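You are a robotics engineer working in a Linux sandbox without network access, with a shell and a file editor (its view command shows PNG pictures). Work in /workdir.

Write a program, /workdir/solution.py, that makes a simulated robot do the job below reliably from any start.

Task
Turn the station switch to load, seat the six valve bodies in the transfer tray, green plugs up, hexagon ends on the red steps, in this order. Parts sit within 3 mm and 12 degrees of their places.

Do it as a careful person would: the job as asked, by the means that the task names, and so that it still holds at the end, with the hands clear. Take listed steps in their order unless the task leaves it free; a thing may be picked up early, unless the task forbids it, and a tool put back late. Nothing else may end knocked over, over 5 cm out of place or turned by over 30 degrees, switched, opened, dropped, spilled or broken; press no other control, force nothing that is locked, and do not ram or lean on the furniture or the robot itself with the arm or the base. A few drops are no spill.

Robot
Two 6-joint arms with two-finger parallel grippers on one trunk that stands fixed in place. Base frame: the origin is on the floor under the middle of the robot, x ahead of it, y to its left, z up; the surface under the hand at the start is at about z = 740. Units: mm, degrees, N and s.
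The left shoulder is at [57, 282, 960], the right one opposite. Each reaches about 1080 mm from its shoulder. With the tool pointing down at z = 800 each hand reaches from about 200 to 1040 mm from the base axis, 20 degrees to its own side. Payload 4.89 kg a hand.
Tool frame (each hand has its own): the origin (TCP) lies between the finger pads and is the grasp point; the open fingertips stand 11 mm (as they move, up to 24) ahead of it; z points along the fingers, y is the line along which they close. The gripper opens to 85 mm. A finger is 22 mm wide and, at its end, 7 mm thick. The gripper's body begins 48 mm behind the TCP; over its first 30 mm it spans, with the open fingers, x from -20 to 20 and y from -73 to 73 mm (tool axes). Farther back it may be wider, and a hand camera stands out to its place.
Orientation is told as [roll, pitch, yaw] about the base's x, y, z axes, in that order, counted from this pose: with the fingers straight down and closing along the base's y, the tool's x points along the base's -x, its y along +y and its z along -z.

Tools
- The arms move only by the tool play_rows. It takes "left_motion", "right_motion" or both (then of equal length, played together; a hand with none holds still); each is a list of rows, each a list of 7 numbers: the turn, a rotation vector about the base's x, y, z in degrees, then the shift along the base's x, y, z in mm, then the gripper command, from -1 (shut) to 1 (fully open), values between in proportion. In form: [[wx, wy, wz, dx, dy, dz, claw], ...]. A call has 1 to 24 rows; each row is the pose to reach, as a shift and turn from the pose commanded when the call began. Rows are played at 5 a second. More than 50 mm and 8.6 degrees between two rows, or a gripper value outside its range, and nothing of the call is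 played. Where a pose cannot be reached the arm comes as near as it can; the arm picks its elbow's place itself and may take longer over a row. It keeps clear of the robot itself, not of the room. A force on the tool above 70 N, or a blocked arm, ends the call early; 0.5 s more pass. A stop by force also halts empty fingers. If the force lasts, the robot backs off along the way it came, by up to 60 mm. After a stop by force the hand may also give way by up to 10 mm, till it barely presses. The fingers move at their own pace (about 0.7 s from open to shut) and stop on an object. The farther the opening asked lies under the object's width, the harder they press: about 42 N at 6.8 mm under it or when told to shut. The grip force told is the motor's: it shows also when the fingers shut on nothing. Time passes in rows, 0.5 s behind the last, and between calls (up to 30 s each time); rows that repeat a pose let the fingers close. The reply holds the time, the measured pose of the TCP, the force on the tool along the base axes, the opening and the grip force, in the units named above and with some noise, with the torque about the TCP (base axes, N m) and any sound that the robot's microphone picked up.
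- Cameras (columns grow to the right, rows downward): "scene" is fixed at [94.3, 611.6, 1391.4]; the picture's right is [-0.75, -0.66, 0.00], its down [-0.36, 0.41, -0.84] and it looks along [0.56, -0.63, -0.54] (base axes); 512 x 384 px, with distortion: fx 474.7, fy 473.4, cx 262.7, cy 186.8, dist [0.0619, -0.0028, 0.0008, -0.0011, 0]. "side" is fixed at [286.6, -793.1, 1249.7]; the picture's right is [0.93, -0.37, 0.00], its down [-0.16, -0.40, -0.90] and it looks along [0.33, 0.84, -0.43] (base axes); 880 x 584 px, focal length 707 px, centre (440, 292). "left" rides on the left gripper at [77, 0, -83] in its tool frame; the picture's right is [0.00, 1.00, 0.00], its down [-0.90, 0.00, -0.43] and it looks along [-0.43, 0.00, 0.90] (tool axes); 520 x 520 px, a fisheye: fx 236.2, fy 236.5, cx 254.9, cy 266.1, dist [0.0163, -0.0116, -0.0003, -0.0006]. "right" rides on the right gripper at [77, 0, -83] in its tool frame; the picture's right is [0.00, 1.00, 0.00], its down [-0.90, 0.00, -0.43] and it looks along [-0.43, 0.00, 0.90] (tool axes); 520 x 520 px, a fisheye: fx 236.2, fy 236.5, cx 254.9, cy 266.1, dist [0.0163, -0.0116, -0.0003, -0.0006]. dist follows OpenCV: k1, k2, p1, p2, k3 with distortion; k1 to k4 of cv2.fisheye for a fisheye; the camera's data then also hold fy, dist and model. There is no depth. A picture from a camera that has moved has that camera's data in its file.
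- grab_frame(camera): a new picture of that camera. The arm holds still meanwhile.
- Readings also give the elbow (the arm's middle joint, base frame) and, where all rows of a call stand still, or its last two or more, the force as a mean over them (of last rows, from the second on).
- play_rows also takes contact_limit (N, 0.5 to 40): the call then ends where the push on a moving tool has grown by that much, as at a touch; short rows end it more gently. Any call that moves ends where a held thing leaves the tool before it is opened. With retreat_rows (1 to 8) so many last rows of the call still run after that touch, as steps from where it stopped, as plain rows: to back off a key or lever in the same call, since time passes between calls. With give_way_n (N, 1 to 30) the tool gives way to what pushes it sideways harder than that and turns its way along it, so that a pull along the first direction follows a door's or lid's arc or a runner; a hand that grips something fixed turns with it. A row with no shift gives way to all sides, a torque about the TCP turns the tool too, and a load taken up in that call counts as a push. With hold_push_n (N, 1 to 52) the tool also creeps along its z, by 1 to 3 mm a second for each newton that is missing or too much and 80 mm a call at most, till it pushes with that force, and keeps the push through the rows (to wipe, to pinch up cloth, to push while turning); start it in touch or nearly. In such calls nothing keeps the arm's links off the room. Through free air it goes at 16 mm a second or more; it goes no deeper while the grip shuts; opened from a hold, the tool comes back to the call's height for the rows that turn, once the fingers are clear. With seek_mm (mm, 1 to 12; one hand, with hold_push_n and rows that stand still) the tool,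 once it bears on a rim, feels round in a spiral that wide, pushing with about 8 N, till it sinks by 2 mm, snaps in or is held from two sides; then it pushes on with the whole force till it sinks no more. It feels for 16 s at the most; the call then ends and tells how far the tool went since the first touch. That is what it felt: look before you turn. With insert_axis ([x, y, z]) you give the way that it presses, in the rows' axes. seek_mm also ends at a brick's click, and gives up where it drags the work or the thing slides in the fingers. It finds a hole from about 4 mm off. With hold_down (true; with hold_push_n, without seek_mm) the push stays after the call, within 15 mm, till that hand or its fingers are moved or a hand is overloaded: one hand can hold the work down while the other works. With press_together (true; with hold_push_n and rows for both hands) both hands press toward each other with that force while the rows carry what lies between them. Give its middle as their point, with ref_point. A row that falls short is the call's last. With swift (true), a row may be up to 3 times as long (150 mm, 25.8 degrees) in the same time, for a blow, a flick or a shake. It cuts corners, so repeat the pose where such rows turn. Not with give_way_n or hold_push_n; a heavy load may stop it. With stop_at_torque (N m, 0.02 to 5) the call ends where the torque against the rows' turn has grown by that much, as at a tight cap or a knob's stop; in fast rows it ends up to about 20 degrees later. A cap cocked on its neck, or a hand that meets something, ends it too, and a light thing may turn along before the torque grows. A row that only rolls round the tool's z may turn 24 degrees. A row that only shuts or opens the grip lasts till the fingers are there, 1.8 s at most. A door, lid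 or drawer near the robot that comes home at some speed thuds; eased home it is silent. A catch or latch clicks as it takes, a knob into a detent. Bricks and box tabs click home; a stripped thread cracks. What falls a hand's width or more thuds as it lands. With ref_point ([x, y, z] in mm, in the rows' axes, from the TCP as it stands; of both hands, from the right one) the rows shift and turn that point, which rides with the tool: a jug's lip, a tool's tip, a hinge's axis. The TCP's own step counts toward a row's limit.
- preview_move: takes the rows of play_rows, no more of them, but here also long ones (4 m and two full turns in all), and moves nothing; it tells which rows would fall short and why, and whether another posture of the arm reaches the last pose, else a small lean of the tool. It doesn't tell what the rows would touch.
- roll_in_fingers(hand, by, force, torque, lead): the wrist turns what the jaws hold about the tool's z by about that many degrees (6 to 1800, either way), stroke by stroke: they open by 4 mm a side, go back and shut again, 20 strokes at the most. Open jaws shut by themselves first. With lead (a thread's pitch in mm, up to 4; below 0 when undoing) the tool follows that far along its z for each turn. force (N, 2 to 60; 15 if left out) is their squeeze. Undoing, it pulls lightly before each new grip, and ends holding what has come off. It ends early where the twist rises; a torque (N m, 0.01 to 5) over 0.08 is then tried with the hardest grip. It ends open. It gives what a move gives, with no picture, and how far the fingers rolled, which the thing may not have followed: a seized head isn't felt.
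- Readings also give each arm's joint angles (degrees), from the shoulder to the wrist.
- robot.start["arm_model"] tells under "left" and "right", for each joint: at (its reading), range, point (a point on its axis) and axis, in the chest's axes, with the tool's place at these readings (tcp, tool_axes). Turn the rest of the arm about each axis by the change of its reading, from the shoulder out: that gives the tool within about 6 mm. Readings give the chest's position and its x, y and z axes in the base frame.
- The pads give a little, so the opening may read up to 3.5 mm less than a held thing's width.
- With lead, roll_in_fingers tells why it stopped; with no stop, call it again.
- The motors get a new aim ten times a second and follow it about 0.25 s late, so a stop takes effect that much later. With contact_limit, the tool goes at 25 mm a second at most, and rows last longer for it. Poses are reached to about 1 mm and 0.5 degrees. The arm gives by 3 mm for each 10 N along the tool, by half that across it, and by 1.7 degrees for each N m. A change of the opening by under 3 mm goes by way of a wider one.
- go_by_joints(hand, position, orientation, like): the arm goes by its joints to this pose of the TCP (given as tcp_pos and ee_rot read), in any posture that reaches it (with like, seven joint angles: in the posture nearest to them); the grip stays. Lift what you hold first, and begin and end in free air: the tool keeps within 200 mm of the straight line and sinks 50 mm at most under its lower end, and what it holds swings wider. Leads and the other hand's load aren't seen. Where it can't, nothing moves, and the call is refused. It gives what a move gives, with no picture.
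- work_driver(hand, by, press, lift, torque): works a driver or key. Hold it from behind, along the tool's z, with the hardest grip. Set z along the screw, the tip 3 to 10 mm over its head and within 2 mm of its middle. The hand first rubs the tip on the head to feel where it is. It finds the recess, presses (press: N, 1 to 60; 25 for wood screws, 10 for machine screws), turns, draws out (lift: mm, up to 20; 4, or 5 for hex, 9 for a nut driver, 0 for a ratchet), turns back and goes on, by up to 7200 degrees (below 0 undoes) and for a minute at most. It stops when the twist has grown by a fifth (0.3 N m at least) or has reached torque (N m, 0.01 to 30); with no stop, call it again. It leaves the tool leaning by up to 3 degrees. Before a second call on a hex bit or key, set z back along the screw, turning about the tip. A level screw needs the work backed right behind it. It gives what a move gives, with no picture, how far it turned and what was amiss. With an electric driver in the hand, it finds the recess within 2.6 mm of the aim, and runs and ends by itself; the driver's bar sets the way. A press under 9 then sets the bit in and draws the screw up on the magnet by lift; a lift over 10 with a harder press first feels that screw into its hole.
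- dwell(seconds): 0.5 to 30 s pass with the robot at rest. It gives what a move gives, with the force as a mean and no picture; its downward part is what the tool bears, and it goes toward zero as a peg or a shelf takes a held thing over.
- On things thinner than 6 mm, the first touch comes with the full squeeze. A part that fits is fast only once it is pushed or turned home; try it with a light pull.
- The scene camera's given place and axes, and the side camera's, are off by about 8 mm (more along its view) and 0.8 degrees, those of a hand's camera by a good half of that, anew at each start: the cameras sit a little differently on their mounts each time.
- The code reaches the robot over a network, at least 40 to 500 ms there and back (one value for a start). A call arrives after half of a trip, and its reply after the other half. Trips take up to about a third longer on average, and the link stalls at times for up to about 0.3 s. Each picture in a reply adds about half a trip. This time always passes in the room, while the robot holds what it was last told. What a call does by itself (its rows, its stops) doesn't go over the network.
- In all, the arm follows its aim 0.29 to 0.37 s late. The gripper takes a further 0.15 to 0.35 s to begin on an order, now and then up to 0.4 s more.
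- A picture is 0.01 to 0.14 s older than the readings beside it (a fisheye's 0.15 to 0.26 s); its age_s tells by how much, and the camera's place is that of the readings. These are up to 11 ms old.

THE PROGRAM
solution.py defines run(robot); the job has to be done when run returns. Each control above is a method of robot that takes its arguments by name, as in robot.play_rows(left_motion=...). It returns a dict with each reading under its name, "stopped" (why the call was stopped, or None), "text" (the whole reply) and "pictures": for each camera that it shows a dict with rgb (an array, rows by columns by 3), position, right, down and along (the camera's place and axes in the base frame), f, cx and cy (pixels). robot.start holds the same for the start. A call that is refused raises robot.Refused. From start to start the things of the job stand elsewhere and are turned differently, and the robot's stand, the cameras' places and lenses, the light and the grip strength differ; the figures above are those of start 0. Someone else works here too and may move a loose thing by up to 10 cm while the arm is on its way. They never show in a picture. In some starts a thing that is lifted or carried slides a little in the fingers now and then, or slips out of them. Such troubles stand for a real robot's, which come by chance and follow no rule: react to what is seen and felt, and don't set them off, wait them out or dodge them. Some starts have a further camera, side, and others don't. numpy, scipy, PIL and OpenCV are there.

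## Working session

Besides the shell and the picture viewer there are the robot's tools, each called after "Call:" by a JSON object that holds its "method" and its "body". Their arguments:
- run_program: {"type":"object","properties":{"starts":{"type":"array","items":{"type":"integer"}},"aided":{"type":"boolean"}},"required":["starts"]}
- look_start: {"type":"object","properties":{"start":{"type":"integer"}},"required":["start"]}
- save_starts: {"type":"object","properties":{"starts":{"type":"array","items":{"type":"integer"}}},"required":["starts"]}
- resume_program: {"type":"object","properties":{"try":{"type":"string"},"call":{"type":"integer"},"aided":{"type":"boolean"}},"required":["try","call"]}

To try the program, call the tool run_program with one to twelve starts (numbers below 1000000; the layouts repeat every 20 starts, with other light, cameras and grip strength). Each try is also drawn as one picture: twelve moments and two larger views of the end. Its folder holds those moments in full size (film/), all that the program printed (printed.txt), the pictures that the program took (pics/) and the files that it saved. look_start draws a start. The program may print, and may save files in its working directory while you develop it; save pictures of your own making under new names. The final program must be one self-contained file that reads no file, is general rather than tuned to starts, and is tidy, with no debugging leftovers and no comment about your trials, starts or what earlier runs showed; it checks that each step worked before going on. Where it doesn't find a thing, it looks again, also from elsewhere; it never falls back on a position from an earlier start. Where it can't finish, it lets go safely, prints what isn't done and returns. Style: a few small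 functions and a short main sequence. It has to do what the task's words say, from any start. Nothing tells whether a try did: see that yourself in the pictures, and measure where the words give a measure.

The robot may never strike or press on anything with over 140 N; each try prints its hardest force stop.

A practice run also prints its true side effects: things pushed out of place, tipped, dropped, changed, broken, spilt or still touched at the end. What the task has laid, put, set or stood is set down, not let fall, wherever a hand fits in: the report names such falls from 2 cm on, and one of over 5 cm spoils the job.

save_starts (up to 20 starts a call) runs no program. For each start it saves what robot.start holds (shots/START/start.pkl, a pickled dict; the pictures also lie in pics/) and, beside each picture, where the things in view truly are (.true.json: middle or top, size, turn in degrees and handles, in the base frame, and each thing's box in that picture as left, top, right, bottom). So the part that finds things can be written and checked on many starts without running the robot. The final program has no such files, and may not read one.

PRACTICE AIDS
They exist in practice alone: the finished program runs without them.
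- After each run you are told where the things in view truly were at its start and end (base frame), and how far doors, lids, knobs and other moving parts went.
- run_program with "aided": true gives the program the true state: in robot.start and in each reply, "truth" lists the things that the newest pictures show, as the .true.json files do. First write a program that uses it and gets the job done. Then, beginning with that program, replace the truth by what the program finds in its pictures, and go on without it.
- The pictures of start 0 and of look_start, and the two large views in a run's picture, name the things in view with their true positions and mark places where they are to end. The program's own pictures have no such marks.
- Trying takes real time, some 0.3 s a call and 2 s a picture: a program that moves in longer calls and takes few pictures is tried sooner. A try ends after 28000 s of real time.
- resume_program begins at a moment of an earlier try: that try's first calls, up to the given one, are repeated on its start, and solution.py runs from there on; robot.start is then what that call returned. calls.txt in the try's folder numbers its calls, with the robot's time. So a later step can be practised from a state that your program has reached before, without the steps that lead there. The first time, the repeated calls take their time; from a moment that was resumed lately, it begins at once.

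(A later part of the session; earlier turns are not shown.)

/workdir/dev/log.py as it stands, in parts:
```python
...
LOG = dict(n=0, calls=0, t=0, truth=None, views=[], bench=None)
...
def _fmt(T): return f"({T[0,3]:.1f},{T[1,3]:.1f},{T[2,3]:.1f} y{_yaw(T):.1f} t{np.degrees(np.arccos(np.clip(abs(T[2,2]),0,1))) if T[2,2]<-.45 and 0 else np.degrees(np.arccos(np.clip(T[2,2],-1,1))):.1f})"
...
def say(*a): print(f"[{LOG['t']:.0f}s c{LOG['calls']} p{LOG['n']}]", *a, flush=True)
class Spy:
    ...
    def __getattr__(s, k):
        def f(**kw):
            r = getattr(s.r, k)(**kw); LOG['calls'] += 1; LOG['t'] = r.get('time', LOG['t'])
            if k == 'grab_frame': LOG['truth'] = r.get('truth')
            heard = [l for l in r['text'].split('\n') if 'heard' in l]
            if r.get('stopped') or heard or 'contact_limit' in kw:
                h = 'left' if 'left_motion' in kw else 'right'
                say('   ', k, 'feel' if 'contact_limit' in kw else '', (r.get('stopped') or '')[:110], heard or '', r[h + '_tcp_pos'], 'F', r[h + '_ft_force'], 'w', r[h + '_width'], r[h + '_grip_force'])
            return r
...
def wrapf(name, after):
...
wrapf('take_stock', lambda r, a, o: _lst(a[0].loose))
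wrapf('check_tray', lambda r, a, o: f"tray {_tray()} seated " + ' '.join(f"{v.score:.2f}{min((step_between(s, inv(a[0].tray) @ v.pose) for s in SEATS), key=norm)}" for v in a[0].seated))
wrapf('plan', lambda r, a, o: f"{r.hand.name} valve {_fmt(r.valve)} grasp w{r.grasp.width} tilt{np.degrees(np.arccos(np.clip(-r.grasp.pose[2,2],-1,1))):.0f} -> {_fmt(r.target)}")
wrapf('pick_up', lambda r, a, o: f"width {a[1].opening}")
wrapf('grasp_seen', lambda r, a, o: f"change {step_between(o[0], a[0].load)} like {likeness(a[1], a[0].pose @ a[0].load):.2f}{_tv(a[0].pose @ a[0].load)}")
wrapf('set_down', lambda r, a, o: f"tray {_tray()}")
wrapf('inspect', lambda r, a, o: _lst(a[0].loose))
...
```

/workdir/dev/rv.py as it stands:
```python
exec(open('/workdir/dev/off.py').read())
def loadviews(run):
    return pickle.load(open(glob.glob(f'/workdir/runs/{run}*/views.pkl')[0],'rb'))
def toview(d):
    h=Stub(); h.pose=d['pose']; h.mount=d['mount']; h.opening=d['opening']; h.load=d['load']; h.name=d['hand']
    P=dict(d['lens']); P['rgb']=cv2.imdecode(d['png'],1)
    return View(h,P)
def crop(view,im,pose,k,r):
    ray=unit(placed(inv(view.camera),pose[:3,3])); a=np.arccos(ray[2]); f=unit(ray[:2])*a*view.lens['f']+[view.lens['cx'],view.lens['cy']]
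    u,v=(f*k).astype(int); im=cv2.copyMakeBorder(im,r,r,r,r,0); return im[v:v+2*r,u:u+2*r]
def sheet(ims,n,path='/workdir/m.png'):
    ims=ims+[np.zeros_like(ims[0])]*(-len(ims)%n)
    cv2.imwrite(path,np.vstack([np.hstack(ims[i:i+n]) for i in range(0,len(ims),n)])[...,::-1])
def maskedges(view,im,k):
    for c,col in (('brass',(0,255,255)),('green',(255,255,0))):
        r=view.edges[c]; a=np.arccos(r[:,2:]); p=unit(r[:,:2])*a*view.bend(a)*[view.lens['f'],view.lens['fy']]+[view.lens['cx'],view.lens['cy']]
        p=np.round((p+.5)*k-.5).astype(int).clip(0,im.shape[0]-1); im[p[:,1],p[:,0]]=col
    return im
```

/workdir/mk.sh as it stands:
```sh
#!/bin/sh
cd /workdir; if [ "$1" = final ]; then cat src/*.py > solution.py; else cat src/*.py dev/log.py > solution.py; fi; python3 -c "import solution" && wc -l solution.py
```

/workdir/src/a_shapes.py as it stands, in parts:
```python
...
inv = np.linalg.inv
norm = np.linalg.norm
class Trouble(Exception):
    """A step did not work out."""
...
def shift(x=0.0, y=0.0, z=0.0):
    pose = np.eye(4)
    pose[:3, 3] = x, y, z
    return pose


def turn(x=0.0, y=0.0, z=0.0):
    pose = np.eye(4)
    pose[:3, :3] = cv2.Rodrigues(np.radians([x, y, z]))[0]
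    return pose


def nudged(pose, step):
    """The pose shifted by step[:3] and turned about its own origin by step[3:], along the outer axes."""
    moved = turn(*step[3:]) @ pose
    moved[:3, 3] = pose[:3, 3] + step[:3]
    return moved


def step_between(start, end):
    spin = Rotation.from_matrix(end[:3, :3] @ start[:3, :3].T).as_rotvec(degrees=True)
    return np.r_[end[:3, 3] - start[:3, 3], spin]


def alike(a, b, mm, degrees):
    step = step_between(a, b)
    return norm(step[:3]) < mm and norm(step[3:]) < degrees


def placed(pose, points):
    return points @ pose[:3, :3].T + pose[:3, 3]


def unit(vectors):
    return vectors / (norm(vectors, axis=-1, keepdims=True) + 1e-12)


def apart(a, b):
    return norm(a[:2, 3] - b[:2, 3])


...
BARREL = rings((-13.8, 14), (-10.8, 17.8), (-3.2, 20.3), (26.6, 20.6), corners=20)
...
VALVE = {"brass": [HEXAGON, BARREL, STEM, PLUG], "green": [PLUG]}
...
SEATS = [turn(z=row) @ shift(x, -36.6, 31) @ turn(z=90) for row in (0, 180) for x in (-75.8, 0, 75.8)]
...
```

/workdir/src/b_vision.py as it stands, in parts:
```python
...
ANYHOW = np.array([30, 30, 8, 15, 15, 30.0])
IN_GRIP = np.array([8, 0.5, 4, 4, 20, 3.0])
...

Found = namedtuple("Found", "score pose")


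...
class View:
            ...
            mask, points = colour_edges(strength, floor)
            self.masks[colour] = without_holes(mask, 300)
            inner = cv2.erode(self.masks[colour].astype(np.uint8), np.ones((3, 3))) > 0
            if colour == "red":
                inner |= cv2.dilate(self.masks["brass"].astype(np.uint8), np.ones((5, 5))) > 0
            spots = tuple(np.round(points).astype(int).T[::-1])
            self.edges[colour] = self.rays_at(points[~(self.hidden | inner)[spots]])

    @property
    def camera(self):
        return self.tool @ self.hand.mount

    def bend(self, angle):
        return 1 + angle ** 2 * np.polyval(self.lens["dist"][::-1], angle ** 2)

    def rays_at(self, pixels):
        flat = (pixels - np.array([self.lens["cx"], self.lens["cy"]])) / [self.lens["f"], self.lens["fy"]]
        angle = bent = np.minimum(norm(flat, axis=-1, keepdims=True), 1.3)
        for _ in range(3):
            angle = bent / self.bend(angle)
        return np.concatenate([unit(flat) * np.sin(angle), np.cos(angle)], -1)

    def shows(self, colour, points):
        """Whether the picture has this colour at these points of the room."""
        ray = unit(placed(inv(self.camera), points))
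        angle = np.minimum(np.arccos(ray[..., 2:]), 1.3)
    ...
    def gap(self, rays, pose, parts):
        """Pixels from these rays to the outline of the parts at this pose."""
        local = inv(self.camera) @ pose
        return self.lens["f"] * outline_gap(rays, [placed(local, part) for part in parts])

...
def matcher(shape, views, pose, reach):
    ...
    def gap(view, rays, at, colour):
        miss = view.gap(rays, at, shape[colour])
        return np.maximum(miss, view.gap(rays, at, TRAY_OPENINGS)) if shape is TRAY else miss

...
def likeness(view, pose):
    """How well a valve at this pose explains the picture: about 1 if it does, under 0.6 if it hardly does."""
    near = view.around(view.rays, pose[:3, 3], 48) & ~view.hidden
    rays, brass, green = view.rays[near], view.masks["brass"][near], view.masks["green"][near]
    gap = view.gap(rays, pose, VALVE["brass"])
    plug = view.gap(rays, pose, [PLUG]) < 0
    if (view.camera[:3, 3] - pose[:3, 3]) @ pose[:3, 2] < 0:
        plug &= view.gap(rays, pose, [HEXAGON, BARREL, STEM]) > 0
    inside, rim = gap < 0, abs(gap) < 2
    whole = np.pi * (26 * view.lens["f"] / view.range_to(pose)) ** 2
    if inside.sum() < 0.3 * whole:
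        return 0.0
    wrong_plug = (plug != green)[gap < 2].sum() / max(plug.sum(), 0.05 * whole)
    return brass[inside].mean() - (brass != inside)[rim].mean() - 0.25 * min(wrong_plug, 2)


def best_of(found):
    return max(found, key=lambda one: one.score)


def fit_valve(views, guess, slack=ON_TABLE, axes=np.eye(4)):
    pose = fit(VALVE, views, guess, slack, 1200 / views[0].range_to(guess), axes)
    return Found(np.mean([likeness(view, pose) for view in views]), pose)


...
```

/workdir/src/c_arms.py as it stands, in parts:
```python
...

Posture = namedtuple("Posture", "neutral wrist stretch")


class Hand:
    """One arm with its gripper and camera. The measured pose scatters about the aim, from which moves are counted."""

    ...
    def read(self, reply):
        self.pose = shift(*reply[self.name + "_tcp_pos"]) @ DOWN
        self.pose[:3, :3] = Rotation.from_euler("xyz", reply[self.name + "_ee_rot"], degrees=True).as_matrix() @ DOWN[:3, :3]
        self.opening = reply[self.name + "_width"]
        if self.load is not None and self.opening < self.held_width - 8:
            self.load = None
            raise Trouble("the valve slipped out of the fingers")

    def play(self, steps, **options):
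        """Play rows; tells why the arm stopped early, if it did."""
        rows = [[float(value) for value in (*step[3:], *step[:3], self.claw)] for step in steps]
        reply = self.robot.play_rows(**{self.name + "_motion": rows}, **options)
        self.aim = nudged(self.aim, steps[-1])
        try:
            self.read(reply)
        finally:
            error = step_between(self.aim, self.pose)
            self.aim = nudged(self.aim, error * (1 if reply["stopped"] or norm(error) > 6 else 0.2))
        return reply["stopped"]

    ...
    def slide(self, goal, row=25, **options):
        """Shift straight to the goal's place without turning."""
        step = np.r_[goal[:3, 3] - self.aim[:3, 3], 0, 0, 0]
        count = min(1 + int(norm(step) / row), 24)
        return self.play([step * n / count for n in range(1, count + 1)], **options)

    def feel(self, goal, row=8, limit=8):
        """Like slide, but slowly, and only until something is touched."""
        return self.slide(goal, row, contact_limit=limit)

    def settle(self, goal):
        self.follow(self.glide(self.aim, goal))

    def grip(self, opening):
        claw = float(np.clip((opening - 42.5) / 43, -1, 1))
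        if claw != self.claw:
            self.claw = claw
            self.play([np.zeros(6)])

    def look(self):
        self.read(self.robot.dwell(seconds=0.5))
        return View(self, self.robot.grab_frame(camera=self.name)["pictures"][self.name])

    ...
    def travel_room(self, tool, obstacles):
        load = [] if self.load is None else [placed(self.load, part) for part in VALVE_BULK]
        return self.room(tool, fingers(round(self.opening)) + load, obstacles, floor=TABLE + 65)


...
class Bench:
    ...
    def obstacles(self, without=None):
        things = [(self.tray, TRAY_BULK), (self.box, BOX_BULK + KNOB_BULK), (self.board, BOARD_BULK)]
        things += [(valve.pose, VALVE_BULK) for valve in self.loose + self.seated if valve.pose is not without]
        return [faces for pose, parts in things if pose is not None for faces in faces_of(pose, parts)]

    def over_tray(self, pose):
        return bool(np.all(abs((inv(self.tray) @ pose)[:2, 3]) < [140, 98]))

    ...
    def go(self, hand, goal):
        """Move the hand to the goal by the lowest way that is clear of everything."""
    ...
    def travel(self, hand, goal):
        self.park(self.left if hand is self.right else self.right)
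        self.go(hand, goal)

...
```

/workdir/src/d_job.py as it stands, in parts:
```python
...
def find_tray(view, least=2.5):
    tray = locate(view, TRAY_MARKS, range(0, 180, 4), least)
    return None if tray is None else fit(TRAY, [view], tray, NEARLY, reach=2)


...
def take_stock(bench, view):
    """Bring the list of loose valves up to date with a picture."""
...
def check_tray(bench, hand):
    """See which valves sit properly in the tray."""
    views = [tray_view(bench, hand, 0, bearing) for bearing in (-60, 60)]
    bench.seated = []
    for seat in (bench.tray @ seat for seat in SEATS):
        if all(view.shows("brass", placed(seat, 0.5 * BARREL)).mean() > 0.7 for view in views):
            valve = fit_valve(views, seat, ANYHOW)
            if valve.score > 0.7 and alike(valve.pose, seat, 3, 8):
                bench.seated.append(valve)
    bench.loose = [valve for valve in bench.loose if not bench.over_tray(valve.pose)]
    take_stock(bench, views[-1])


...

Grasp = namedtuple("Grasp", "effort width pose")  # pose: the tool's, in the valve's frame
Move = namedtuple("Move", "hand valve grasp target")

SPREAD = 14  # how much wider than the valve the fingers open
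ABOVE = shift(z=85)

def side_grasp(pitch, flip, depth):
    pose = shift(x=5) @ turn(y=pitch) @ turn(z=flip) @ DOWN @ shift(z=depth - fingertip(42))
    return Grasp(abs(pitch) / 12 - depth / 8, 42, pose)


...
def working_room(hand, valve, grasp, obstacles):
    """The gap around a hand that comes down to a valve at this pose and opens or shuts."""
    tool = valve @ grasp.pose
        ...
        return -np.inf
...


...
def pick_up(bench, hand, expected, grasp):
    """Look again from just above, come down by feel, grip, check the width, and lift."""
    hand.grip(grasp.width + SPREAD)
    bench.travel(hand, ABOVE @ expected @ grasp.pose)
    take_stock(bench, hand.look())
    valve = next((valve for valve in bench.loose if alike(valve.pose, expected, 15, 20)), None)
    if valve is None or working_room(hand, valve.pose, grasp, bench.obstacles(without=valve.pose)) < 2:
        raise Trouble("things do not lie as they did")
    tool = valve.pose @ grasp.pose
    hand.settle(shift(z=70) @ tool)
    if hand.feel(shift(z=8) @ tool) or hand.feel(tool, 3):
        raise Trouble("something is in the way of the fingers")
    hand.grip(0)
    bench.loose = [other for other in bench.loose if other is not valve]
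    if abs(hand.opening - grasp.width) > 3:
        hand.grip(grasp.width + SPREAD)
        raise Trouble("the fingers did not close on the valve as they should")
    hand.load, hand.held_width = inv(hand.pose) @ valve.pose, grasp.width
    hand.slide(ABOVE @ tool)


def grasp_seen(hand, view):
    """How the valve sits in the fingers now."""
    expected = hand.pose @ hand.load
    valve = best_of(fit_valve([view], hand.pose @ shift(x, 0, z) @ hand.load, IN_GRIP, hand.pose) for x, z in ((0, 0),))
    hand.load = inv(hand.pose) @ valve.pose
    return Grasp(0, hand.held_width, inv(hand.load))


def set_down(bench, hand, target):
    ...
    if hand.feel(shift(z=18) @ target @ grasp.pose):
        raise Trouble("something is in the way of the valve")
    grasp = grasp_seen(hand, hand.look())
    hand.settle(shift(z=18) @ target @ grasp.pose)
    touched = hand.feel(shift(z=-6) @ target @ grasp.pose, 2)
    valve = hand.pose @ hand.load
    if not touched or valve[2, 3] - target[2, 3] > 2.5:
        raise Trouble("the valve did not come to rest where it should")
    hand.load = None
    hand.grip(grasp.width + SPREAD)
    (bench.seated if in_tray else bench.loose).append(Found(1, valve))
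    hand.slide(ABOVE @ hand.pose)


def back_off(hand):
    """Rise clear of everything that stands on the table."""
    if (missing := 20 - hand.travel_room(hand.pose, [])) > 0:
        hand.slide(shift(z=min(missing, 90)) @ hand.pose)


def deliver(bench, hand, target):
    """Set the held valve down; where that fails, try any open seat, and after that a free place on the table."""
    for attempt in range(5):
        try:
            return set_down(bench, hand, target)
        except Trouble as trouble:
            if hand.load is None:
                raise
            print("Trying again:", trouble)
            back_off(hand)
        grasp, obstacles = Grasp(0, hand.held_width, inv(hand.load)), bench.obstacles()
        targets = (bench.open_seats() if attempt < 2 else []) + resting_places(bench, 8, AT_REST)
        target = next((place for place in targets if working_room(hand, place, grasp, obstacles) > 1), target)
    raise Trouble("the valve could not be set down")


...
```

```bash
cd /workdir && python3 - <<'E'
import re
p='src/b_vision.py'; s=open(p).read()
s=s.replace('''Found = namedtuple("Found", "score pose")
''','''INSET = {"brass": 0.45, "green": 0.15, "red": 0.0}  # pixels by which a colour ends short of its thing's outline

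Found = namedtuple("Found", "score pose")
''')
s=s.replace('''        miss = view.gap(rays, at, shape[colour])
''','''        miss = view.gap(rays, at, shape[colour]) + INSET[colour]
''')
s=s.replace('''    gap = view.gap(rays, pose, VALVE["brass"])
    plug''','''    gap = view.gap(rays, pose, VALVE["brass"]) + INSET["brass"]
    plug''')
open(p,'w').write(s)
E
cat > dev/t7.py <<'E'
exec(open('dev/rv.py').read())
def terr(d,T):
    c=placed(T,np.array([0,0,8.5])); V=[t for t in d['truth'] or [] if 'valve' in t['name']]
    if not V: return None
    t=min(V,key=lambda t:norm(c-t['centre'])); return c-t['centre']
for run in('006','010'):
    D=loadviews(run)
    for n,d in enumerate(D):
        if d['load'] is not None and D[n-1]['load'] is None:
            v=toview(d); f=fit_valve([v],v.tool@d['load'],IN_GRIP,v.tool)
            print(run,n,'inhand',step_between(d['load'],inv(v.tool)@f.pose),f'{f.score:.2f} was {likeness(v,v.tool@d["load"]):.2f} flip',round(d['load'][0,0]))
            if D[n+1]['load'] is not None:
                v=toview(D[n+1]); f=fit_valve([v],v.tool@d['load'],IN_GRIP,v.tool)
                print(run,n+1,'   low',step_between(d['load'],inv(v.tool)@f.pose),f'{f.score:.2f} was {likeness(v,v.tool@d["load"]):.2f}')
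D=loadviews('006')
V=[toview(d) for d in D[-2:]]; tray=D[-1]['tray']
for s in SEATS:
    f=fit_valve(V,tray@s,ANYHOW); print(f'{f.score:.2f}',step_between(np.eye(4),inv(tray@s)@f.pose),terr(D[-1],f.pose))
E
python3 dev/t7.py
```

```text
006 15 inhand [-0.9   0.98  1.86 -0.07  0.22  0.07] 0.73 was 0.51 flip -1
006 16    low [-0.7   0.92  2.78  0.25  2.43  0.38] 0.65 was 0.46
006 24 inhand [-0.61  0.57  1.42 -0.41 -0.15 -0.2 ] 0.73 was 0.61 flip -1
006 25    low [ 0.07  0.52  1.35 -0.01  0.71 -0.05] 0.71 was 0.58
006 29 inhand [-0.21  0.97  1.47 -0.15 -0.24 -0.01] 0.80 was 0.55 flip -1
006 30    low [ 0.48  0.91  1.33 -0.1   0.55 -0.33] 0.73 was 0.50
006 34 inhand [-0.08  0.04  0.71  0.7  -0.6   0.22] 0.71 was 0.62 flip -1
006 35    low [ 0.57  0.16  0.65  0.63 -0.04 -0.41] 0.69 was 0.56
006 43 inhand [-0.03  0.58  0.59  0.36 -0.69  0.68] 0.73 was 0.57 flip -1
006 44    low [0.43 0.64 0.92 0.12 0.23 0.42] 0.70 was 0.54
006 48 inhand [ 0.2   0.95  0.42 -0.11 -1.06  0.78] 0.76 was 0.55 flip -1
006 49    low [ 0.65  0.8   0.71  0.11 -0.12  0.51] 0.69 was 0.49
010 9 inhand [-0.43 -0.11  1.37  0.15  0.48  0.09] 0.69 was 0.66 flip -1
010 10    low [ 0.36 -0.03  1.08  0.05  1.89 -0.37] 0.66 was 0.63
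010 26 inhand [-0.7   0.21  1.46  0.08  0.31  0.38] 0.70 was 0.62 flip -1
010 27    low [0.24 0.3  1.01 0.02 3.43 0.11] 0.66 was 0.55
010 43 inhand [-0.48  0.09  1.48  0.27  0.41  0.93] 0.70 was 0.62 flip -1
010 44    low [ 0.79  0.3  -0.01 -0.02 -0.27  0.12] 0.73 was 0.64
0.88 [-0.93 -2.72 -0.24 -0.9  -0.67  0.34] [-0.75 -0.12  0.26]
0.83 [-1.18 -0.27 -0.14  0.03 -0.43  0.16] [-0.07  0.18  0.36]
0.74 [ 0.28 -0.36  0.03  1.26 -0.37 -0.28] [ 0.53 -0.67  0.53]
0.88 [-0.51 -1.17  0.57 -0.86 -0.5   0.06] [0.75 0.04 1.07]
0.87 [ 1.13 -0.02  0.62  0.02 -0.61 -0.19] [0.12 0.67 1.12]
0.87 [ 0.63  1.8   0.91  0.54 -0.76 -0.17] [-1.23  0.82  1.4 ]
```

```bash
cd /workdir && python3 - <<'E'
p='src/c_arms.py'; s=open(p).read()
s=s.replace('''    def settle(self, goal):
''','''    def press(self):
        """Sink until the hand bears lightly on something."""
        self.play([np.zeros(6)] * 15, hold_push_n=4.5, insert_axis=[0, 0, -1])

    def settle(self, goal):
''')
s=s.replace('''            self.aim = nudged(self.aim, error * (1 if reply["stopped"] or norm(error) > 6 else 0.2))
''','''            lost = reply["stopped"] or "hold_push_n" in options or norm(error) > 6
            self.aim = nudged(self.aim, error * (1 if lost else 0.2))
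''')
open(p,'w').write(s)

p='src/d_job.py'; s=open(p).read()
s=s.replace("pose = shift(x=5) @ turn(y=pitch)","pose = shift(x=9) @ turn(y=pitch)")
s=s.replace('''    bench.seated = []
    for seat in (bench.tray @ seat for seat in SEATS):
        if all(view.shows("brass", placed(seat, 0.5 * BARREL)).mean() > 0.7 for view in views):
            valve = fit_valve(views, seat, ANYHOW)
            if valve.score > 0.7 and alike(valve.pose, seat, 3, 8):
                bench.seated.append(valve)
    bench.loose = [valve for valve in bench.loose if not bench.over_tray(valve.pose)]
''','''    bench.seated = []
    bench.loose = [valve for valve in bench.loose if not bench.over_tray(valve.pose)]
    for seat in (bench.tray @ seat for seat in SEATS):
        if all(view.shows("brass", placed(seat, 0.5 * BARREL)).mean() > 0.7 for view in views):
            valve = fit_valve(views, seat, ANYHOW)
            if valve.score > 0.62:
                (bench.seated if alike(valve.pose, seat, 2.6, 7) else bench.loose).append(valve)
''')
s=s.replace('''    hand.load, hand.held_width = inv(hand.pose) @ valve.pose, grasp.width
''','''    along_pads = step_between(inv(grasp.pose), inv(hand.pose) @ valve.pose) * [1, 0, 1, 0, 1, 0]
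    hand.load, hand.held_width = nudged(inv(grasp.pose), along_pads), grasp.width
''')
a=s.index('def grasp_seen'); b=s.index('def back_off')
s=s[:a]+'''def check_grip(hand, view):
    """See whether the valve has slid in the fingers, and where to."""
    def seen(x, z, pitch):
        return fit_valve([view], hand.pose @ shift(x, 0, z) @ turn(y=pitch) @ hand.load, IN_GRIP, hand.pose)

    valve = seen(0, 0, 0)
    if valve.score < 0.6:
        valve = best_of(itertools.starmap(seen, itertools.product((0, -9, 9, -18, 18), (0, 7), (0, -20, 20))))
    if not alike(valve.pose, hand.pose @ hand.load, 3.5, 5):
        hand.load = inv(hand.pose) @ valve.pose


def find_seat(bench, view, seat):
    """Where this seat is in a new picture."""
    tray = find_tray(view, 1.5)
    if tray is not None:
        bench.tray = tray
        for place in (tray @ place for place in SEATS):
            if alike(place, seat, 15, 10):
                return place
    raise Trouble("the tray has moved")


def lower_into(hand, seat):
    """Lower the valve into its pocket; where it catches on the rim, try a little to either end."""
    for along in (0, -1.3, 1.3, -2.6, 2.6, 0):
        hand.settle(shift(z=17) @ seat @ shift(x=along) @ inv(hand.load))
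        hand.press()
        _, aside, height = (inv(seat) @ hand.pose @ hand.load)[:3, 3]
        if abs(aside) < 1.3 and abs(height) < 4.5:
            return
    raise Trouble("the valve does not go into its pocket")


def set_down(bench, hand, target):
    """Carry the valve to a seat or a place on the table, lower it until it rests there, and let go."""
    in_tray = bench.over_tray(target)
    over = ABOVE @ target @ inv(hand.load)
    before = shift(*(-45 * unit(over[:3, 0] * [1, 1, 0]))) @ over
    bench.travel(hand, before if hand.travel_room(before, bench.obstacles()) > 10 else over)
    view = hand.look()
    check_grip(hand, view)
    if in_tray:
        target = find_seat(bench, view, target)
    else:
        take_stock(bench, view)
    if working_room(hand, target, hand.grasp, bench.obstacles()) < 0:
        raise Trouble("the valve cannot be put where it was meant to go")
    hand.settle(ABOVE @ target @ inv(hand.load))
    if hand.feel(shift(z=22) @ target @ inv(hand.load)):
        raise Trouble("something is in the way of the valve")
    check_grip(hand, hand.look())
    if in_tray:
        lower_into(hand, target)
    else:
        hand.settle(shift(z=17) @ target @ inv(hand.load))
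        hand.press()
    (bench.seated if in_tray else bench.loose).append(Found(1, target))
    hand.release()
    hand.slide(ABOVE @ hand.pose)


'''+s[b:]
s=s.replace('''        grasp, obstacles = Grasp(0, hand.held_width, inv(hand.load)), bench.obstacles()
''','''        obstacles = bench.obstacles()
''').replace("working_room(hand, place, grasp, obstacles) > 1","working_room(hand, place, hand.grasp, obstacles) > 1")
s=s.replace('''                hand.load = None
                hand.grip(hand.held_width + SPREAD)
''','''                hand.release()
''')
s=s.replace('''Grasp = namedtuple("Grasp", "effort width pose")  # pose: the tool's, in the valve's frame
''','').replace('''SPREAD = 14  # how much wider than the valve the fingers open
''','')
open(p,'w').write(s)

p='src/c_arms.py'; s=open(p).read()
s=s.replace('''Posture = namedtuple("Posture", "neutral wrist stretch")
''','''Posture = namedtuple("Posture", "neutral wrist stretch")
Grasp = namedtuple("Grasp", "effort width pose")  # pose: the tool's, in the valve's frame

SPREAD = 14  # how much wider than the valve the fingers open
''')
s=s.replace('''    def look(self):
''','''    @property
    def grasp(self):
        return Grasp(0, self.held_width, inv(self.load))

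    def release(self):
        self.load = None
        self.grip(self.held_width + SPREAD)

    def look(self):
''')
open(p,'w').write(s)

p='dev/log.py'; s=open(p).read()
s=s.replace("wrapf('grasp_seen', lambda r, a, o: f\"change","wrapf('check_grip', lambda r, a, o: f\"fit {step_between(o[0], inv(a[0].pose) @ (q := fit_valve([a[1]], a[0].pose @ o[0], IN_GRIP, a[0].pose)).pose)} {q.score:.2f} w{a[0].opening} change")
s=s.replace("wrapf('set_down'","""_press = Hand.press
def press(self):
    _press(self); b = LOG['bench']; v = self.pose @ self.load; seat = min((b.tray @ s for s in SEATS), key=lambda s: apart(s, v))
    say('    press', step_between(np.eye(4), inv(seat) @ v) if b.over_tray(v) else _fmt(v), 'w', self.opening)
Hand.press = press
wrapf('set_down'""")
s=s.replace("if r.get('stopped') or heard or 'contact_limit' in kw:","if r.get('stopped') or heard:")
s=s.replace("step_between(s, inv(a[0].tray) @ v.pose) for s in SEATS","step_between(np.eye(4), inv(a[0].tray @ s) @ v.pose) for s in SEATS")
open(p,'w').write(s)
E
./mk.sh && python3 dev/t4.py | tail -25; cat summ.py | head -20
```

```text
1034 solution.py
0 n=6  | rs0 r14 S | rs0 r14 S | rs0 r14 S | rs0 r14 S | rs0 r14 S | rs0 r14 S 3s 36
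1 n=6  | rs0 r14 S | rs0 r14 S | rs0 r14 S | rs0 r14 S | rs0 r14 S | rs0 r14 S 2s 30
2 n=6  | rs0 r14 S | rs0 r14 S | ls0 r14 S | rs0 r14 S | rs0 r14 S | rE18 r11 table | rs0 r14 S 2s 45
3 n=6  | rs0 r14 S | rs0 r14 S | rs0 r14 S | rs0 r14 S | rs0 r14 S | rs0 r14 S 2s 34
4 n=6  | rs0 r14 S | rs0 r14 S | rs0 r14 S | rs0 r14 S | rs0 r14 S | rs0 r14 S 2s 30
5 n=6  | rs0 r14 S | rs0 r14 S | rs0 r14 S | rs0 r14 S | rs0 r14 S | rs14 r10 S 2s 23
6 n=6  | rs0 r14 S | rs0 r14 S | rs0 r14 S | rs0 r14 S | rs0 r14 S | rs14 r13 S 2s 38
7 n=6  | rs0 r14 S | rs0 r14 S | rs0 r14 S | rs0 r14 S | rs0 r14 S | rs0 r14 S 2s 34
8 n=6  | rs0 r14 S | rs0 r14 S | rs0 r14 S | rs0 r14 S | rs0 r14 S | rs28 r13 S 2s 30
9 n=6  | rs0 r14 S | rs0 r14 S | rs0 r14 S | rs0 r14 S | rs0 r14 S | rs0 r14 S 2s 34
10 n=6  | rs0 r14 S | rs0 r14 S | rs0 r14 S | rs0 r14 S | rs0 r14 S | rs14 r13 S 2s 34
11 n=6  | rs0 r14 S | rs0 r14 S | rs0 r14 S | rs0 r14 S | rs0 r14 S | rs0 r14 S 2s 28
12 n=6  | rs0 r14 S | rs0 r14 S | rs0 r14 S | rs0 r14 S | rs0 r14 S | rs0 r14 S 2s 33
13 n=6  | rs0 r14 S | rs0 r14 S | ls0 r14 S | rs0 r14 S | ls0 r14 S | rs0 r14 table | ls0 r14 S 3s 33
14 n=6  | rs0 r14 S | rs0 r14 S | ls0 r14 S | rs0 r14 S | rs0 r14 S | rs0 r14 S 2s 24
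15 n=6  | rs0 r14 S | rs0 r14 S | rs0 r14 S | rs0 r14 S | rs0 r8 S | rs14 r10 S 2s 32
16 n=6  | rs0 r14 S | rs0 r14 S | rs0 r14 S | rs0 r14 S | rs0 r14 S | rs14 r13 S 2s 42
17 n=6  | rs0 r14 S | rs0 r14 S | rs0 r14 S | rs0 r14 S | rs0 r14 S | rs0 r14 S 3s 42
18 n=6  | rs0 r14 S | rs0 r14 S | rs0 r14 S | rs0 r14 S | rs0 r14 S | rs14 r13 S 2s 29
19 n=6  | rs0 r14 S | rs0 r14 S | rs0 r14 table | ls0 r14 S | rs0 r14 S | rs0 r14 S | rs0 r14 table | ls14 r13 S 3s 28
import json,glob,pickle,numpy as np
for s in range(20):
    st=pickle.load(open(f'shots/{s}/start.pkl','rb'))
    th={}
    for f in glob.glob(f'shots/{s}/pics/*.true.json'):
        for t in json.load(open(f))['things']:
            th[(t['name'],tuple(t['centre']))]=t
    print('---',s,list(st['pictures']),st['left_tcp_pos'],st['right_tcp_pos'],st['chest position'], st['left_ee_rot'])
    for k,t in sorted(th.items()):
        t=dict(t);t.pop('box',None);
        if 'valve' in k[0]: print('   v',t['centre'],t['size'],t['yaw'],t['tilt'],t['foot_top_z'])
        else: print('  ',t)
st=pickle.load(open(f'shots/0/start.pkl','rb'))
for k,v in st.items():
    if k!='pictures': print(k,v)
```

Call:
{"method": "run_program", "body": {"starts": [1,2,3,13], "aided": true}}

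```text
start 1: the program ran to its end; ended at 2232 s after 1002 calls; force stops 0; side effects: none; picture: runs/011_start1/film.png
truly, at the start (base frame, mm): station switch middle [638.0, 235.0, 806.0], turned to -40.0 degrees (shut -40.0, open 40.0); transfer tray middle [555.0, -71.0, 751.0], turned 17.0 degrees; plugged valve body middle [413.0, -244.0, 769.0], turned 1.0 degrees; plugged valve body middle [611.0, -405.0, 769.0], turned 170.0 degrees; plugged valve body middle [752.0, -303.0, 769.0], turned -91.0 degrees; plugged valve body middle [621.0, -322.0, 769.0], turned 96.0 degrees; plugged valve body middle [801.0, -367.0, 769.0], turned 180.0 degrees; plugged valve body middle [571.0, -522.0, 769.0], turned 123.0 degrees; leaflet middle [894.0, 24.0, 873.0], turned -86.0 degrees
truly, at the end (base frame, mm): station switch middle [638.0, 235.0, 806.0], turned to 40.0 degrees (shut -40.0, open 40.0); transfer tray middle [556.0, -73.0, 751.0], turned 16.0 degrees; plugged valve body middle [493.0, -129.0, 779.0], turned 106.0 degrees; plugged valve body middle [611.0, -405.0, 769.0], turned 170.0 degrees; plugged valve body middle [639.0, -88.0, 779.0], turned 106.0 degrees; plugged valve body middle [546.0, -38.0, 779.0], turned -74.0 degrees; plugged valve body middle [618.0, -16.0, 779.0], turned -74.0 degrees; plugged valve body middle [566.0, -108.0, 779.0], turned 106.0 degrees
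truly, parts that move: station switch turns from -40 (shut) to 40 (open) degrees: -40 at the start, -40 to 40 on the way, 40 at the end
4 tt0 0.86(547.7,-35.7,773.7 y-74.8 t0.2) err[1.7 2.3 3.2] dy-0.8 tt0 cpu 0.3
[2118s c951 p161] pick_up width 42.1 cpu 0.7
[2121s c954 p162] check_grip fit [ 0.4 -0.1  1.4 -0.1 -1.   0. ] 0.76 w42.1 change [0. 0. 0. 0. 0. 0.] like 0.55 err[-0.5  1.4  2.5] dy-0.3 tt1 cpu 0.3
[2130s c958 p163] check_grip fit [ 0.  -0.1  1.7 -0.2 -1.4  0. ] 0.72 w42.1 change [0. 0. 0. 0. 0. 0.] like 0.59 err[-0.1  1.6  2.8] dy-0.3 tt1 cpu 0.3
[2136s c960 p163]     press [-0.2 -0.3 13.4  0.2  0.  -0.2] w 42.1
[2142s c962 p163]     press [-1.   0.7 12.7 -0.1 -0.3  0.3] w 42.1
[2147s c964 p163]     press [ 2.4  0.7 14.5 -0.1  0.1 -0.2] w 42.1
[2153s c966 p163]     press [-2.1 -0.4  2.5 -0.1  0.1  0.3] w 42.1
[2156s c968 p163] set_down tray (556.2,-72.9,740.0 y15.9 t0.0) true [556.0, -73.0] 16.0 cpu 2.1
[2170s c975 p165] take_stock 0.84(611.2,-404.6,761.0 y170.0 t0.0) err[0.2 0.4 0.5] dy0.0 tt0 0.90(637.2,-86.9,773.4 y105.2 t0.3) err[-1.8  0.1  2.9] dy-0.8 tt0 0.88(617.0,-17.9,773.6 y-73.2 t0.6) err[-0.9 -1.8  3.1] dy0.8 tt0 0.76(546.6,-38.5,773.9 y-73.9 t0.3) err[ 0.6 -0.5  3.4] dy0.1 tt0 cpu 0.2
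[2170s c975 p165] check_tray tray (555.8,-72.5,740.0 y15.9 t0.0) true [556.0, -73.0] 16.0 seated 0.89[-0.1 -0.9  2.3 -0.4 -0.3  0.4] 0.88[ 0.2 -0.1  2.6 -0.2 -0.2 -0.5] cpu 2.9
[2170s c975 p165] plan right valve (637.2,-86.9,773.4 y105.2 t0.3) grasp w42 tilt0 -> (638.7,-87.0,771.0 y105.9 t0.0) cpu 0.3
[2177s c979 p166] take_stock 0.84(611.2,-404.6,761.0 y170.0 t0.0) err[0.2 0.4 0.5] dy0.0 tt0 0.82(639.2,-88.2,773.4 y105.9 t0.3) err[ 0.3 -1.2  2.9] dy-0.1 tt0 0.75(619.3,-19.2,773.6 y-74.3 t0.6) err[ 1.3 -3.1  3.1] dy-0.3 tt0 0.76(546.6,-38.5,773.9 y-73.9 t0.3) err[ 0.6 -0.5  3.4] dy0.1 tt0 cpu 0.2
[2189s c984 p166] pick_up width 41.9 cpu 0.5
[2192s c987 p167] check_grip fit [-0.2 -0.   1.8  0.1 -0.9  0.7] 0.76 w41.9 change [0. 0. 0. 0. 0. 0.] like 0.56 err[ 0.4 -1.6  2.8] dy0.0 tt0 cpu 0.3
[2201s c991 p168] check_grip fit [-0.4 -0.1  2.1  0.  -0.7 -0.1] 0.72 w41.9 change [0. 0. 0. 0. 0. 0.] like 0.59 err[ 0.8 -2.   2.6] dy0.0 tt0 cpu 0.3
[2208s c993 p168]     press [-0.9 -0.9 12.6 -0.2  0.2  0.2] w 41.9
[2213s c995 p168]     press [-0.9  0.  12.7  0.1 -0.1 -0.4] w 41.9
[2218s c997 p168]     press [ 2.1  1.  14.3  0.  -0.3  0.2] w 41.9
[2223s c999 p168]     press [-2.3 -0.9  2.5  0.  -0.1  0.2] w 41.9
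[2227s c1001 p168] set_down tray (555.6,-72.8,740.0 y15.8 t0.0) true [556.0, -73.0] 16.0 cpu 2.4
Not done: too many attempts failed; 3 of 6 valves are seated.
[2232s c1002 p168] end cpu 193

start 2: the program ran to its end; ended at 1582 s after 666 calls; force stops 0; side effects: none; picture: runs/011_start2/film.png
truly, at the start (base frame, mm): station switch middle [788.0, 385.0, 806.0], turned to -40.0 degrees (shut -40.0, open 40.0); transfer tray middle [623.0, 244.0, 751.0], turned 138.0 degrees; plugged valve body middle [780.0, -148.0, 769.0], turned -55.0 degrees; plugged valve body middle [703.0, 4.0, 769.0], turned -4.0 degrees; plugged valve body middle [680.0, -122.0, 769.0], turned -149.0 degrees; plugged valve body middle [620.0, -282.0, 769.0], turned 15.0 degrees; plugged valve body middle [874.0, -230.0, 769.0], turned 139.0 degrees; plugged valve body middle [922.0, -84.0, 769.0], turned -75.0 degrees
truly, at the end (base frame, mm): station switch middle [788.0, 385.0, 806.0], turned to 40.0 degrees (shut -40.0, open 40.0); transfer tray middle [558.0, 277.0, 751.0], turned 138.0 degrees; plugged valve body middle [423.0, -39.0, 758.0], turned -6.0 degrees; plugged valve body middle [475.0, 300.0, 779.0], turned 48.0 degrees; plugged valve body middle [532.0, 249.0, 779.0], turned 48.0 degrees; plugged valve body middle [591.0, 198.0, 779.0], turned 48.0 degrees; plugged valve body middle [995.0, -223.0, 765.0], turned -5.0 degrees; plugged valve body middle [639.0, 254.0, 779.0], turned -132.0 degrees
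truly, parts that move: station switch turns from -40 (shut) to 40 (open) degrees: -40 at the start, -40 to 40 on the way, 40 at the end
-0.1  9. ] dy-92.8 tt112 cpu 0.1
[1491s c633 p131] check_tray tray (557.7,276.6,740.0 y138.1 t0.0) true [558.0, 277.0] 138.0 seated 0.87[-0.5 -0.6 -1.2 -1.1 -0.8  0.6] 0.85[-0.7  0.8 -0.7 -1.2 -0.1  1.3] 0.84[-0.9  1.1 -0.2 -0.3 -0.7 -0.1] 0.85[ 0.2 -0.5 -0.3  0.4 -0.1 -1.2] cpu 2.1
[1491s c633 p131] plan left valve (431.5,-30.7,767.0 y-98.8 t90.0) grasp w42 tilt28 -> (582.1,303.8,771.0 y-131.9 t0.0) cpu 0.1
[1509s c639 p132] take_stock 0.43(994.1,-228.5,761.0 y-179.6 t112.0) err[ -0.8 -13.4  -7.2] dy-174.6 tt60 0.79(424.3,-29.8,761.0 y-5.9 t112.0) err[ 0.5  1.4 -0.2] dy0.1 tt112 cpu 0.9
[1509s c639 p132] pick_up TROUBLE things do not lie as they did
Looking again: things do not lie as they did
[1524s c646 p134] take_stock 0.43(994.1,-228.5,761.0 y-179.6 t112.0) err[ -0.8 -13.4  -7.2] dy-174.6 tt60 0.79(424.3,-29.8,761.0 y-5.9 t112.0) err[ 0.5  1.4 -0.2] dy0.1 tt112 cpu 0.1
[1524s c646 p134] check_tray tray (557.3,276.5,740.0 y138.2 t0.0) true [558.0, 277.0] 138.0 seated 0.88[-0.5 -1.   1.1 -0.8 -0.9  0.5] 0.90[-0.1  0.1  1.  -0.9 -0.3  0.6] 0.87[-0.3  1.   1.7 -0.  -0.5 -0.3] 0.88[ 0.8 -0.3  1.1  0.7 -0.1 -0.5] cpu 2.1
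[1524s c646 p134] plan right valve (424.3,-29.8,761.0 y-5.9 t112.0) grasp w54 tilt50 -> (580.0,-40.0,761.0 y0.0 t0.0) cpu 0.2
[1539s c652 p135] take_stock 0.43(994.1,-228.5,761.0 y-179.6 t112.0) err[ -0.8 -13.4  -7.2] dy-174.6 tt60 0.46(431.8,-30.6,767.0 y-99.1 t90.0) err[7.4 0.  9. ] dy-93.1 tt112 cpu 1.0
[1539s c652 p135] pick_up TROUBLE things do not lie as they did
Looking again: things do not lie as they did
[1557s c659 p137] take_stock 0.43(994.1,-228.5,761.0 y-179.6 t112.0) err[ -0.8 -13.4  -7.2] dy-174.6 tt60 0.46(431.8,-30.6,767.0 y-99.1 t90.0) err[7.4 0.  9. ] dy-93.1 tt112 cpu 0.1
[1557s c659 p137] check_tray tray (557.6,276.6,740.0 y138.2 t0.0) true [558.0, 277.0] 138.0 seated 0.88[-0.4 -0.7 -0.5 -0.9 -0.8  0.8] 0.87[-0.3  0.1 -0.  -1.4 -0.5  0.7] 0.87[-0.7  0.8  0.2 -0.3 -0.9  0.1] 0.88[ 0.7 -0.4  0.6  0.2 -0.7 -0.5] cpu 2.4
[1557s c659 p137] plan left valve (431.8,-30.6,767.0 y-99.1 t90.0) grasp w42 tilt28 -> (582.0,303.8,771.0 y-131.8 t0.0) cpu 0.1
[1574s c665 p138] take_stock 0.43(994.1,-228.5,761.0 y-179.6 t112.0) err[ -0.8 -13.4  -7.2] dy-174.6 tt60 0.79(424.5,-30.1,761.0 y-5.8 t112.0) err[ 0.7  1.1 -0.2] dy0.2 tt112 cpu 1.1
[1574s c665 p138] pick_up TROUBLE things do not lie as they did
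Looking again: things do not lie as they did
Not done: too many attempts failed; 4 of 6 valves are seated.
[1582s c666 p138] end cpu 157

start 3: the program ran to its end; ended at 616 s after 308 calls; force stops 0; side effects: none; picture: runs/011_start3/film.png
truly, at the start (base frame, mm): station switch middle [788.0, 285.0, 806.0], turned to -40.0 degrees (shut -40.0, open 40.0); transfer tray middle [694.0, 48.0, 751.0], turned 7.0 degrees; plugged valve body middle [700.0, -402.0, 769.0], turned 0.0 degrees; plugged valve body middle [802.0, -134.0, 769.0], turned -81.0 degrees; plugged valve body middle [690.0, -288.0, 769.0], turned -63.0 degrees; plugged valve body middle [906.0, -345.0, 769.0], turned 151.0 degrees; plugged valve body middle [694.0, -190.0, 769.0], turned -136.0 degrees; plugged valve body middle [905.0, -181.0, 769.0], turned -161.0 degrees
truly, at the end (base frame, mm): station switch middle [788.0, 285.0, 806.0], turned to 40.0 degrees (shut -40.0, open 40.0); transfer tray middle [694.0, 48.0, 751.0], turned 7.0 degrees; plugged valve body middle [699.0, 12.0, 779.0], turned 97.0 degrees; plugged valve body middle [624.0, 3.0, 779.0], turned 97.0 degrees; plugged valve body middle [774.0, 21.0, 779.0], turned 97.0 degrees; plugged valve body middle [690.0, 84.0, 779.0], turned -83.0 degrees; plugged valve body middle [616.0, 75.0, 779.0], turned -84.0 degrees; plugged valve body middle [766.0, 93.0, 779.0], turned -83.0 degrees
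truly, parts that move: station switch turns from -40 (shut) to 40 (open) degrees: -40 at the start, -40 to 40 on the way, 40 at the end
0.7  0.4  0.8 -0.   0. ] 0.89[ 0.4 -0.1  0.6 -1.  -0.2  0.7] 0.75[ 0.7  0.3  1.   0.1 -0.1  0.8] cpu 3.5
[496s c251 p51] take_stock 0.86(709.1,-125.2,761.0 y-120.2 t112.0) err[-0.7 -0.2 -0.2] dy-0.2 tt112 cpu 1.0
[496s c251 p51] plan right valve (709.1,-125.2,761.0 y-120.2 t112.0) grasp w54 tilt50 -> (460.0,-40.0,761.0 y0.0 t0.0) cpu 0.4
[508s c256 p52] take_stock 0.85(710.6,-124.9,761.0 y-120.1 t112.0) err[ 0.7  0.1 -0.2] dy-0.1 tt112 cpu 0.2
[518s c261 p52] pick_up width 53.7 cpu 0.6
[529s c265 p53] check_grip fit [ 0.8  0.4 -0.1 -2.4  2.9 -1.3] 0.76 w53.7 change [0. 0. 0. 0. 0. 0.] like 0.56 err[ 0.3 -1.4 -0.4] dy0.2 tt1 cpu 0.3
[529s c265 p53] take_stock  cpu 0.1
[536s c269 p54] check_grip fit [ 0.7  0.5 -0.  -2.7  2.9 -1.7] 0.80 w53.7 change [0. 0. 0. 0. 0. 0.] like 0.59 err[-0.5 -0.8 -0.6] dy0.2 tt1 cpu 0.3
[541s c271 p54]     press (460.4,-39.8,760.6 y0.2 t0.1) w 53.7
[545s c273 p54] set_down tray (694.1,48.1,740.0 y6.6 t0.0) true [694.0, 48.0] 7.0 cpu 1.6
[558s c280 p56] take_stock 1.00(460.0,-40.0,761.0 y0.0 t0.0) err[-1.  -1.   0.5] dy0.0 tt0 cpu 0.1
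[558s c280 p56] check_tray tray (695.0,48.9,740.0 y7.2 t0.0) true [694.0, 48.0] 7.0 seated 0.90[ 0.4 -0.1 -0.7 -1.  -0.1  0.3] 0.86[ 0.   1.3  0.3  0.1  0.1 -0.8] 0.88[-0.8  2.   0.1  0.8  0.1 -0.8] 0.88[ 1.9 -0.7  0.5 -0.9 -0.3 -0.2] 0.72[ 1.3 -0.2  0.6  0.  -0.   0.3] cpu 3.5
[558s c280 p56] plan right valve (460.0,-40.0,761.0 y0.0 t0.0) grasp w42 tilt0 -> (615.2,75.8,771.0 y-82.8 t0.0) cpu 0.2
[567s c284 p57] take_stock 0.88(459.6,-39.4,761.0 y0.5 t0.0) err[-1.4 -0.4  0.5] dy0.5 tt0 cpu 0.2
[577s c289 p57] pick_up width 42.0 cpu 0.5
[581s c292 p58] check_grip fit [ 0.2  0.2  0.1 -0.2 -0.5  0.4] 0.76 w42.0 change [0. 0. 0. 0. 0. 0.] like 0.72 err[0.1 1.1 0.2] dy0.2 tt0 cpu 0.3
[588s c296 p59] check_grip fit [ 0.4  0.1 -0.1 -0.3 -0.7  0.4] 0.69 w42.0 change [0. 0. 0. 0. 0. 0.] like 0.67 err[-0.3  0.7 -0.2] dy0.3 tt0 cpu 0.3
[594s c298 p59]     press [-0.5  0.4  1.8 -0.1  0.3  0.2] w 42.0
[597s c300 p59] set_down tray (694.0,47.6,740.0 y6.3 t0.0) true [694.0, 48.0] 7.0 cpu 1.9
[609s c307 p61] take_stock  cpu 0.1
[609s c307 p61] check_tray tray (695.7,48.2,740.0 y6.4 t0.0) true [694.0, 48.0] 7.0 seated 0.88[-0.   0.  -0.4 -1.1 -0.   1.2] 0.86[ 0.6  1.5  0.2  0.3  0.1 -0. ] 0.89[1.  2.2 0.1 0.9 0.1 0.2] 0.89[ 0.2 -1.9  0.5 -1.  -0.4  0.9] 0.73[ 0.7 -1.5  0.8 -0.   0.   1.1] 0.87[ 1.   0.2  0.2  0.8 -0.4 -0.9] cpu 3.5
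Done: the switch is at LOAD and all six valves are seated.
[616s c308 p61] end cpu 66

start 13: the program ran to its end; ended at 664 s after 300 calls; force stops 0; side effects: none; picture: runs/011_start13/film.png
truly, at the start (base frame, mm): station switch middle [738.0, 385.0, 806.0], turned to -40.0 degrees (shut -40.0, open 40.0); transfer tray middle [801.0, 68.0, 751.0], turned -86.0 degrees; plugged valve body middle [867.0, -260.0, 769.0], turned 71.0 degrees; plugged valve body middle [790.0, -217.0, 769.0], turned -119.0 degrees; plugged valve body middle [641.0, -279.0, 769.0], turned -32.0 degrees; plugged valve body middle [654.0, 10.0, 769.0], turned 98.0 degrees; plugged valve body middle [855.0, -120.0, 769.0], turned 33.0 degrees; plugged valve body middle [703.0, -191.0, 769.0], turned -135.0 degrees
truly, at the end (base frame, mm): station switch middle [738.0, 385.0, 806.0], turned to 40.0 degrees (shut -40.0, open 40.0); transfer tray middle [801.0, 68.0, 751.0], turned -87.0 degrees; plugged valve body middle [834.0, 146.0, 779.0], turned -177.0 degrees; plugged valve body middle [838.0, 70.0, 779.0], turned -177.0 degrees; plugged valve body middle [764.0, 65.0, 779.0], turned 4.0 degrees; plugged valve body middle [842.0, -7.0, 779.0], turned -177.0 degrees; plugged valve body middle [769.0, -11.0, 779.0], turned 3.0 degrees; plugged valve body middle [759.0, 143.0, 779.0], turned 3.0 degrees
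truly, parts that move: station switch turns from -40 (shut) to 40 (open) degrees: -40 at the start, -40 to 40 on the way, 40 at the end
0[-0.2  0.   0.1 -1.1 -0.1  0.6] 0.87[-0.9 -0.   0.5 -0.2 -0.2 -0.3] 0.87[-1.2  0.2  0.1  0.9 -0.1 -0.4] 0.88[ 0.2 -0.4  1.1  0.2 -0.1 -0.2] 0.79[ 0.8 -0.2  1.   0.7  0.3 -1.7] cpu 3.7
[536s c247 p49] plan right valve (610.5,-229.1,761.0 y-166.5 t112.0) grasp w54 tilt50 -> (580.0,-40.0,761.0 y0.0 t0.0) cpu 0.3
[551s c252 p50] take_stock 0.67(609.9,-227.9,761.0 y-166.9 t112.0) err[-0.3  1.4 -0.2] dy-0.9 tt112 cpu 1.1
[562s c257 p50] pick_up width 53.6 cpu 1.6
[572s c261 p51] check_grip fit [ 0.4  0.1 -0.5 -1.   1.7 -0.6] 0.67 w53.6 change [0. 0. 0. 0. 0. 0.] like 0.66 err[ 0.   1.1 -0.2] dy-0.1 tt1 cpu 0.3
[572s c261 p51] take_stock  cpu 0.1
[579s c265 p52] check_grip fit [ 0.6  0.  -0.9 -0.2  3.9 -0.4] 0.83 w53.6 change [0. 0. 0. 0. 0. 0.] like 0.67 err[ 0.2  0.6 -0.6] dy-0.1 tt1 cpu 0.3
[585s c267 p52]     press (579.4,-40.2,760.5 y-0.1 t0.3) w 53.6
[589s c269 p52] set_down tray (800.6,67.5,740.0 y93.6 t0.0) true [801.0, 68.0] -87.0 cpu 1.5
[604s c276 p54] take_stock 1.00(580.0,-40.0,761.0 y0.0 t0.0) err[0.  1.  0.5] dy0.0 tt0 cpu 0.1
[604s c276 p54] check_tray tray (800.7,67.4,740.0 y93.1 t0.0) true [801.0, 68.0] -87.0 seated 0.88[-0.1 -0.6 -0.  -1.   0.2  1.2] 0.87[-0.7 -0.3 -0.   0.3  0.  -0.7] 0.88[-0.8 -0.5 -0.5  1.4  0.   0.3] 0.88[-0.1 -0.5  1.1 -0.2 -0.4  0.9] 0.90[ 0.8  0.1  1.2  0.5 -0.2 -1.1] cpu 3.6
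[604s c276 p54] plan left valve (580.0,-40.0,761.0 y0.0 t0.0) grasp w42 tilt0 -> (760.1,141.1,771.0 y3.1 t0.0) cpu 0.2
[620s c281 p55] take_stock 0.90(579.3,-41.0,761.0 y-0.3 t0.0) err[-0.7  0.   0.5] dy-0.3 tt0 cpu 0.2
[632s c286 p55] pick_up width 42.0 cpu 0.6
[636s c289 p56] check_grip fit [ 0.4 -0.1  0.1  0.1 -0.8 -0. ] 0.74 w42.0 change [0. 0. 0. 0. 0. 0.] like 0.73 err[-0.4 -0.3  0.4] dy0.1 tt1 cpu 0.3
[641s c291 p56]     play_rows feel stopped in row 6 (left hand): the held thing left the tool; the commanded pose is now the measured one  [769.2, 142.5, 833.7] F [0.0, -0.4, -0.2] w 0.0 26.3
[641s c291 p56] set_down TROUBLE the valve slipped out of the fingers
Looking again: the valve slipped out of the fingers
[656s c299 p58] take_stock  cpu 0.1
[656s c299 p58] check_tray tray (801.0,67.2,740.0 y93.6 t0.0) true [801.0, 68.0] -87.0 seated 0.86[ 0.1 -0.3 -0.5 -1.2 -0.1  0.2] 0.87[-0.5 -0.7 -0.1 -0.2 -0.2 -0.3] 0.86[-0.9 -0.7 -0.5  0.9 -0.1 -0.2] 0.87[-0.3  1.8  1.1 -0.6 -0.3  0.1] 0.88[-0.3  0.3  0.6  0.3 -0.1 -0.1] 0.79[ 0.4  0.1  0.4  0.8 -0.1 -1.3] cpu 3.4
Done: the switch is at LOAD and all six valves are seated.
[664s c300 p58] end cpu 69
```

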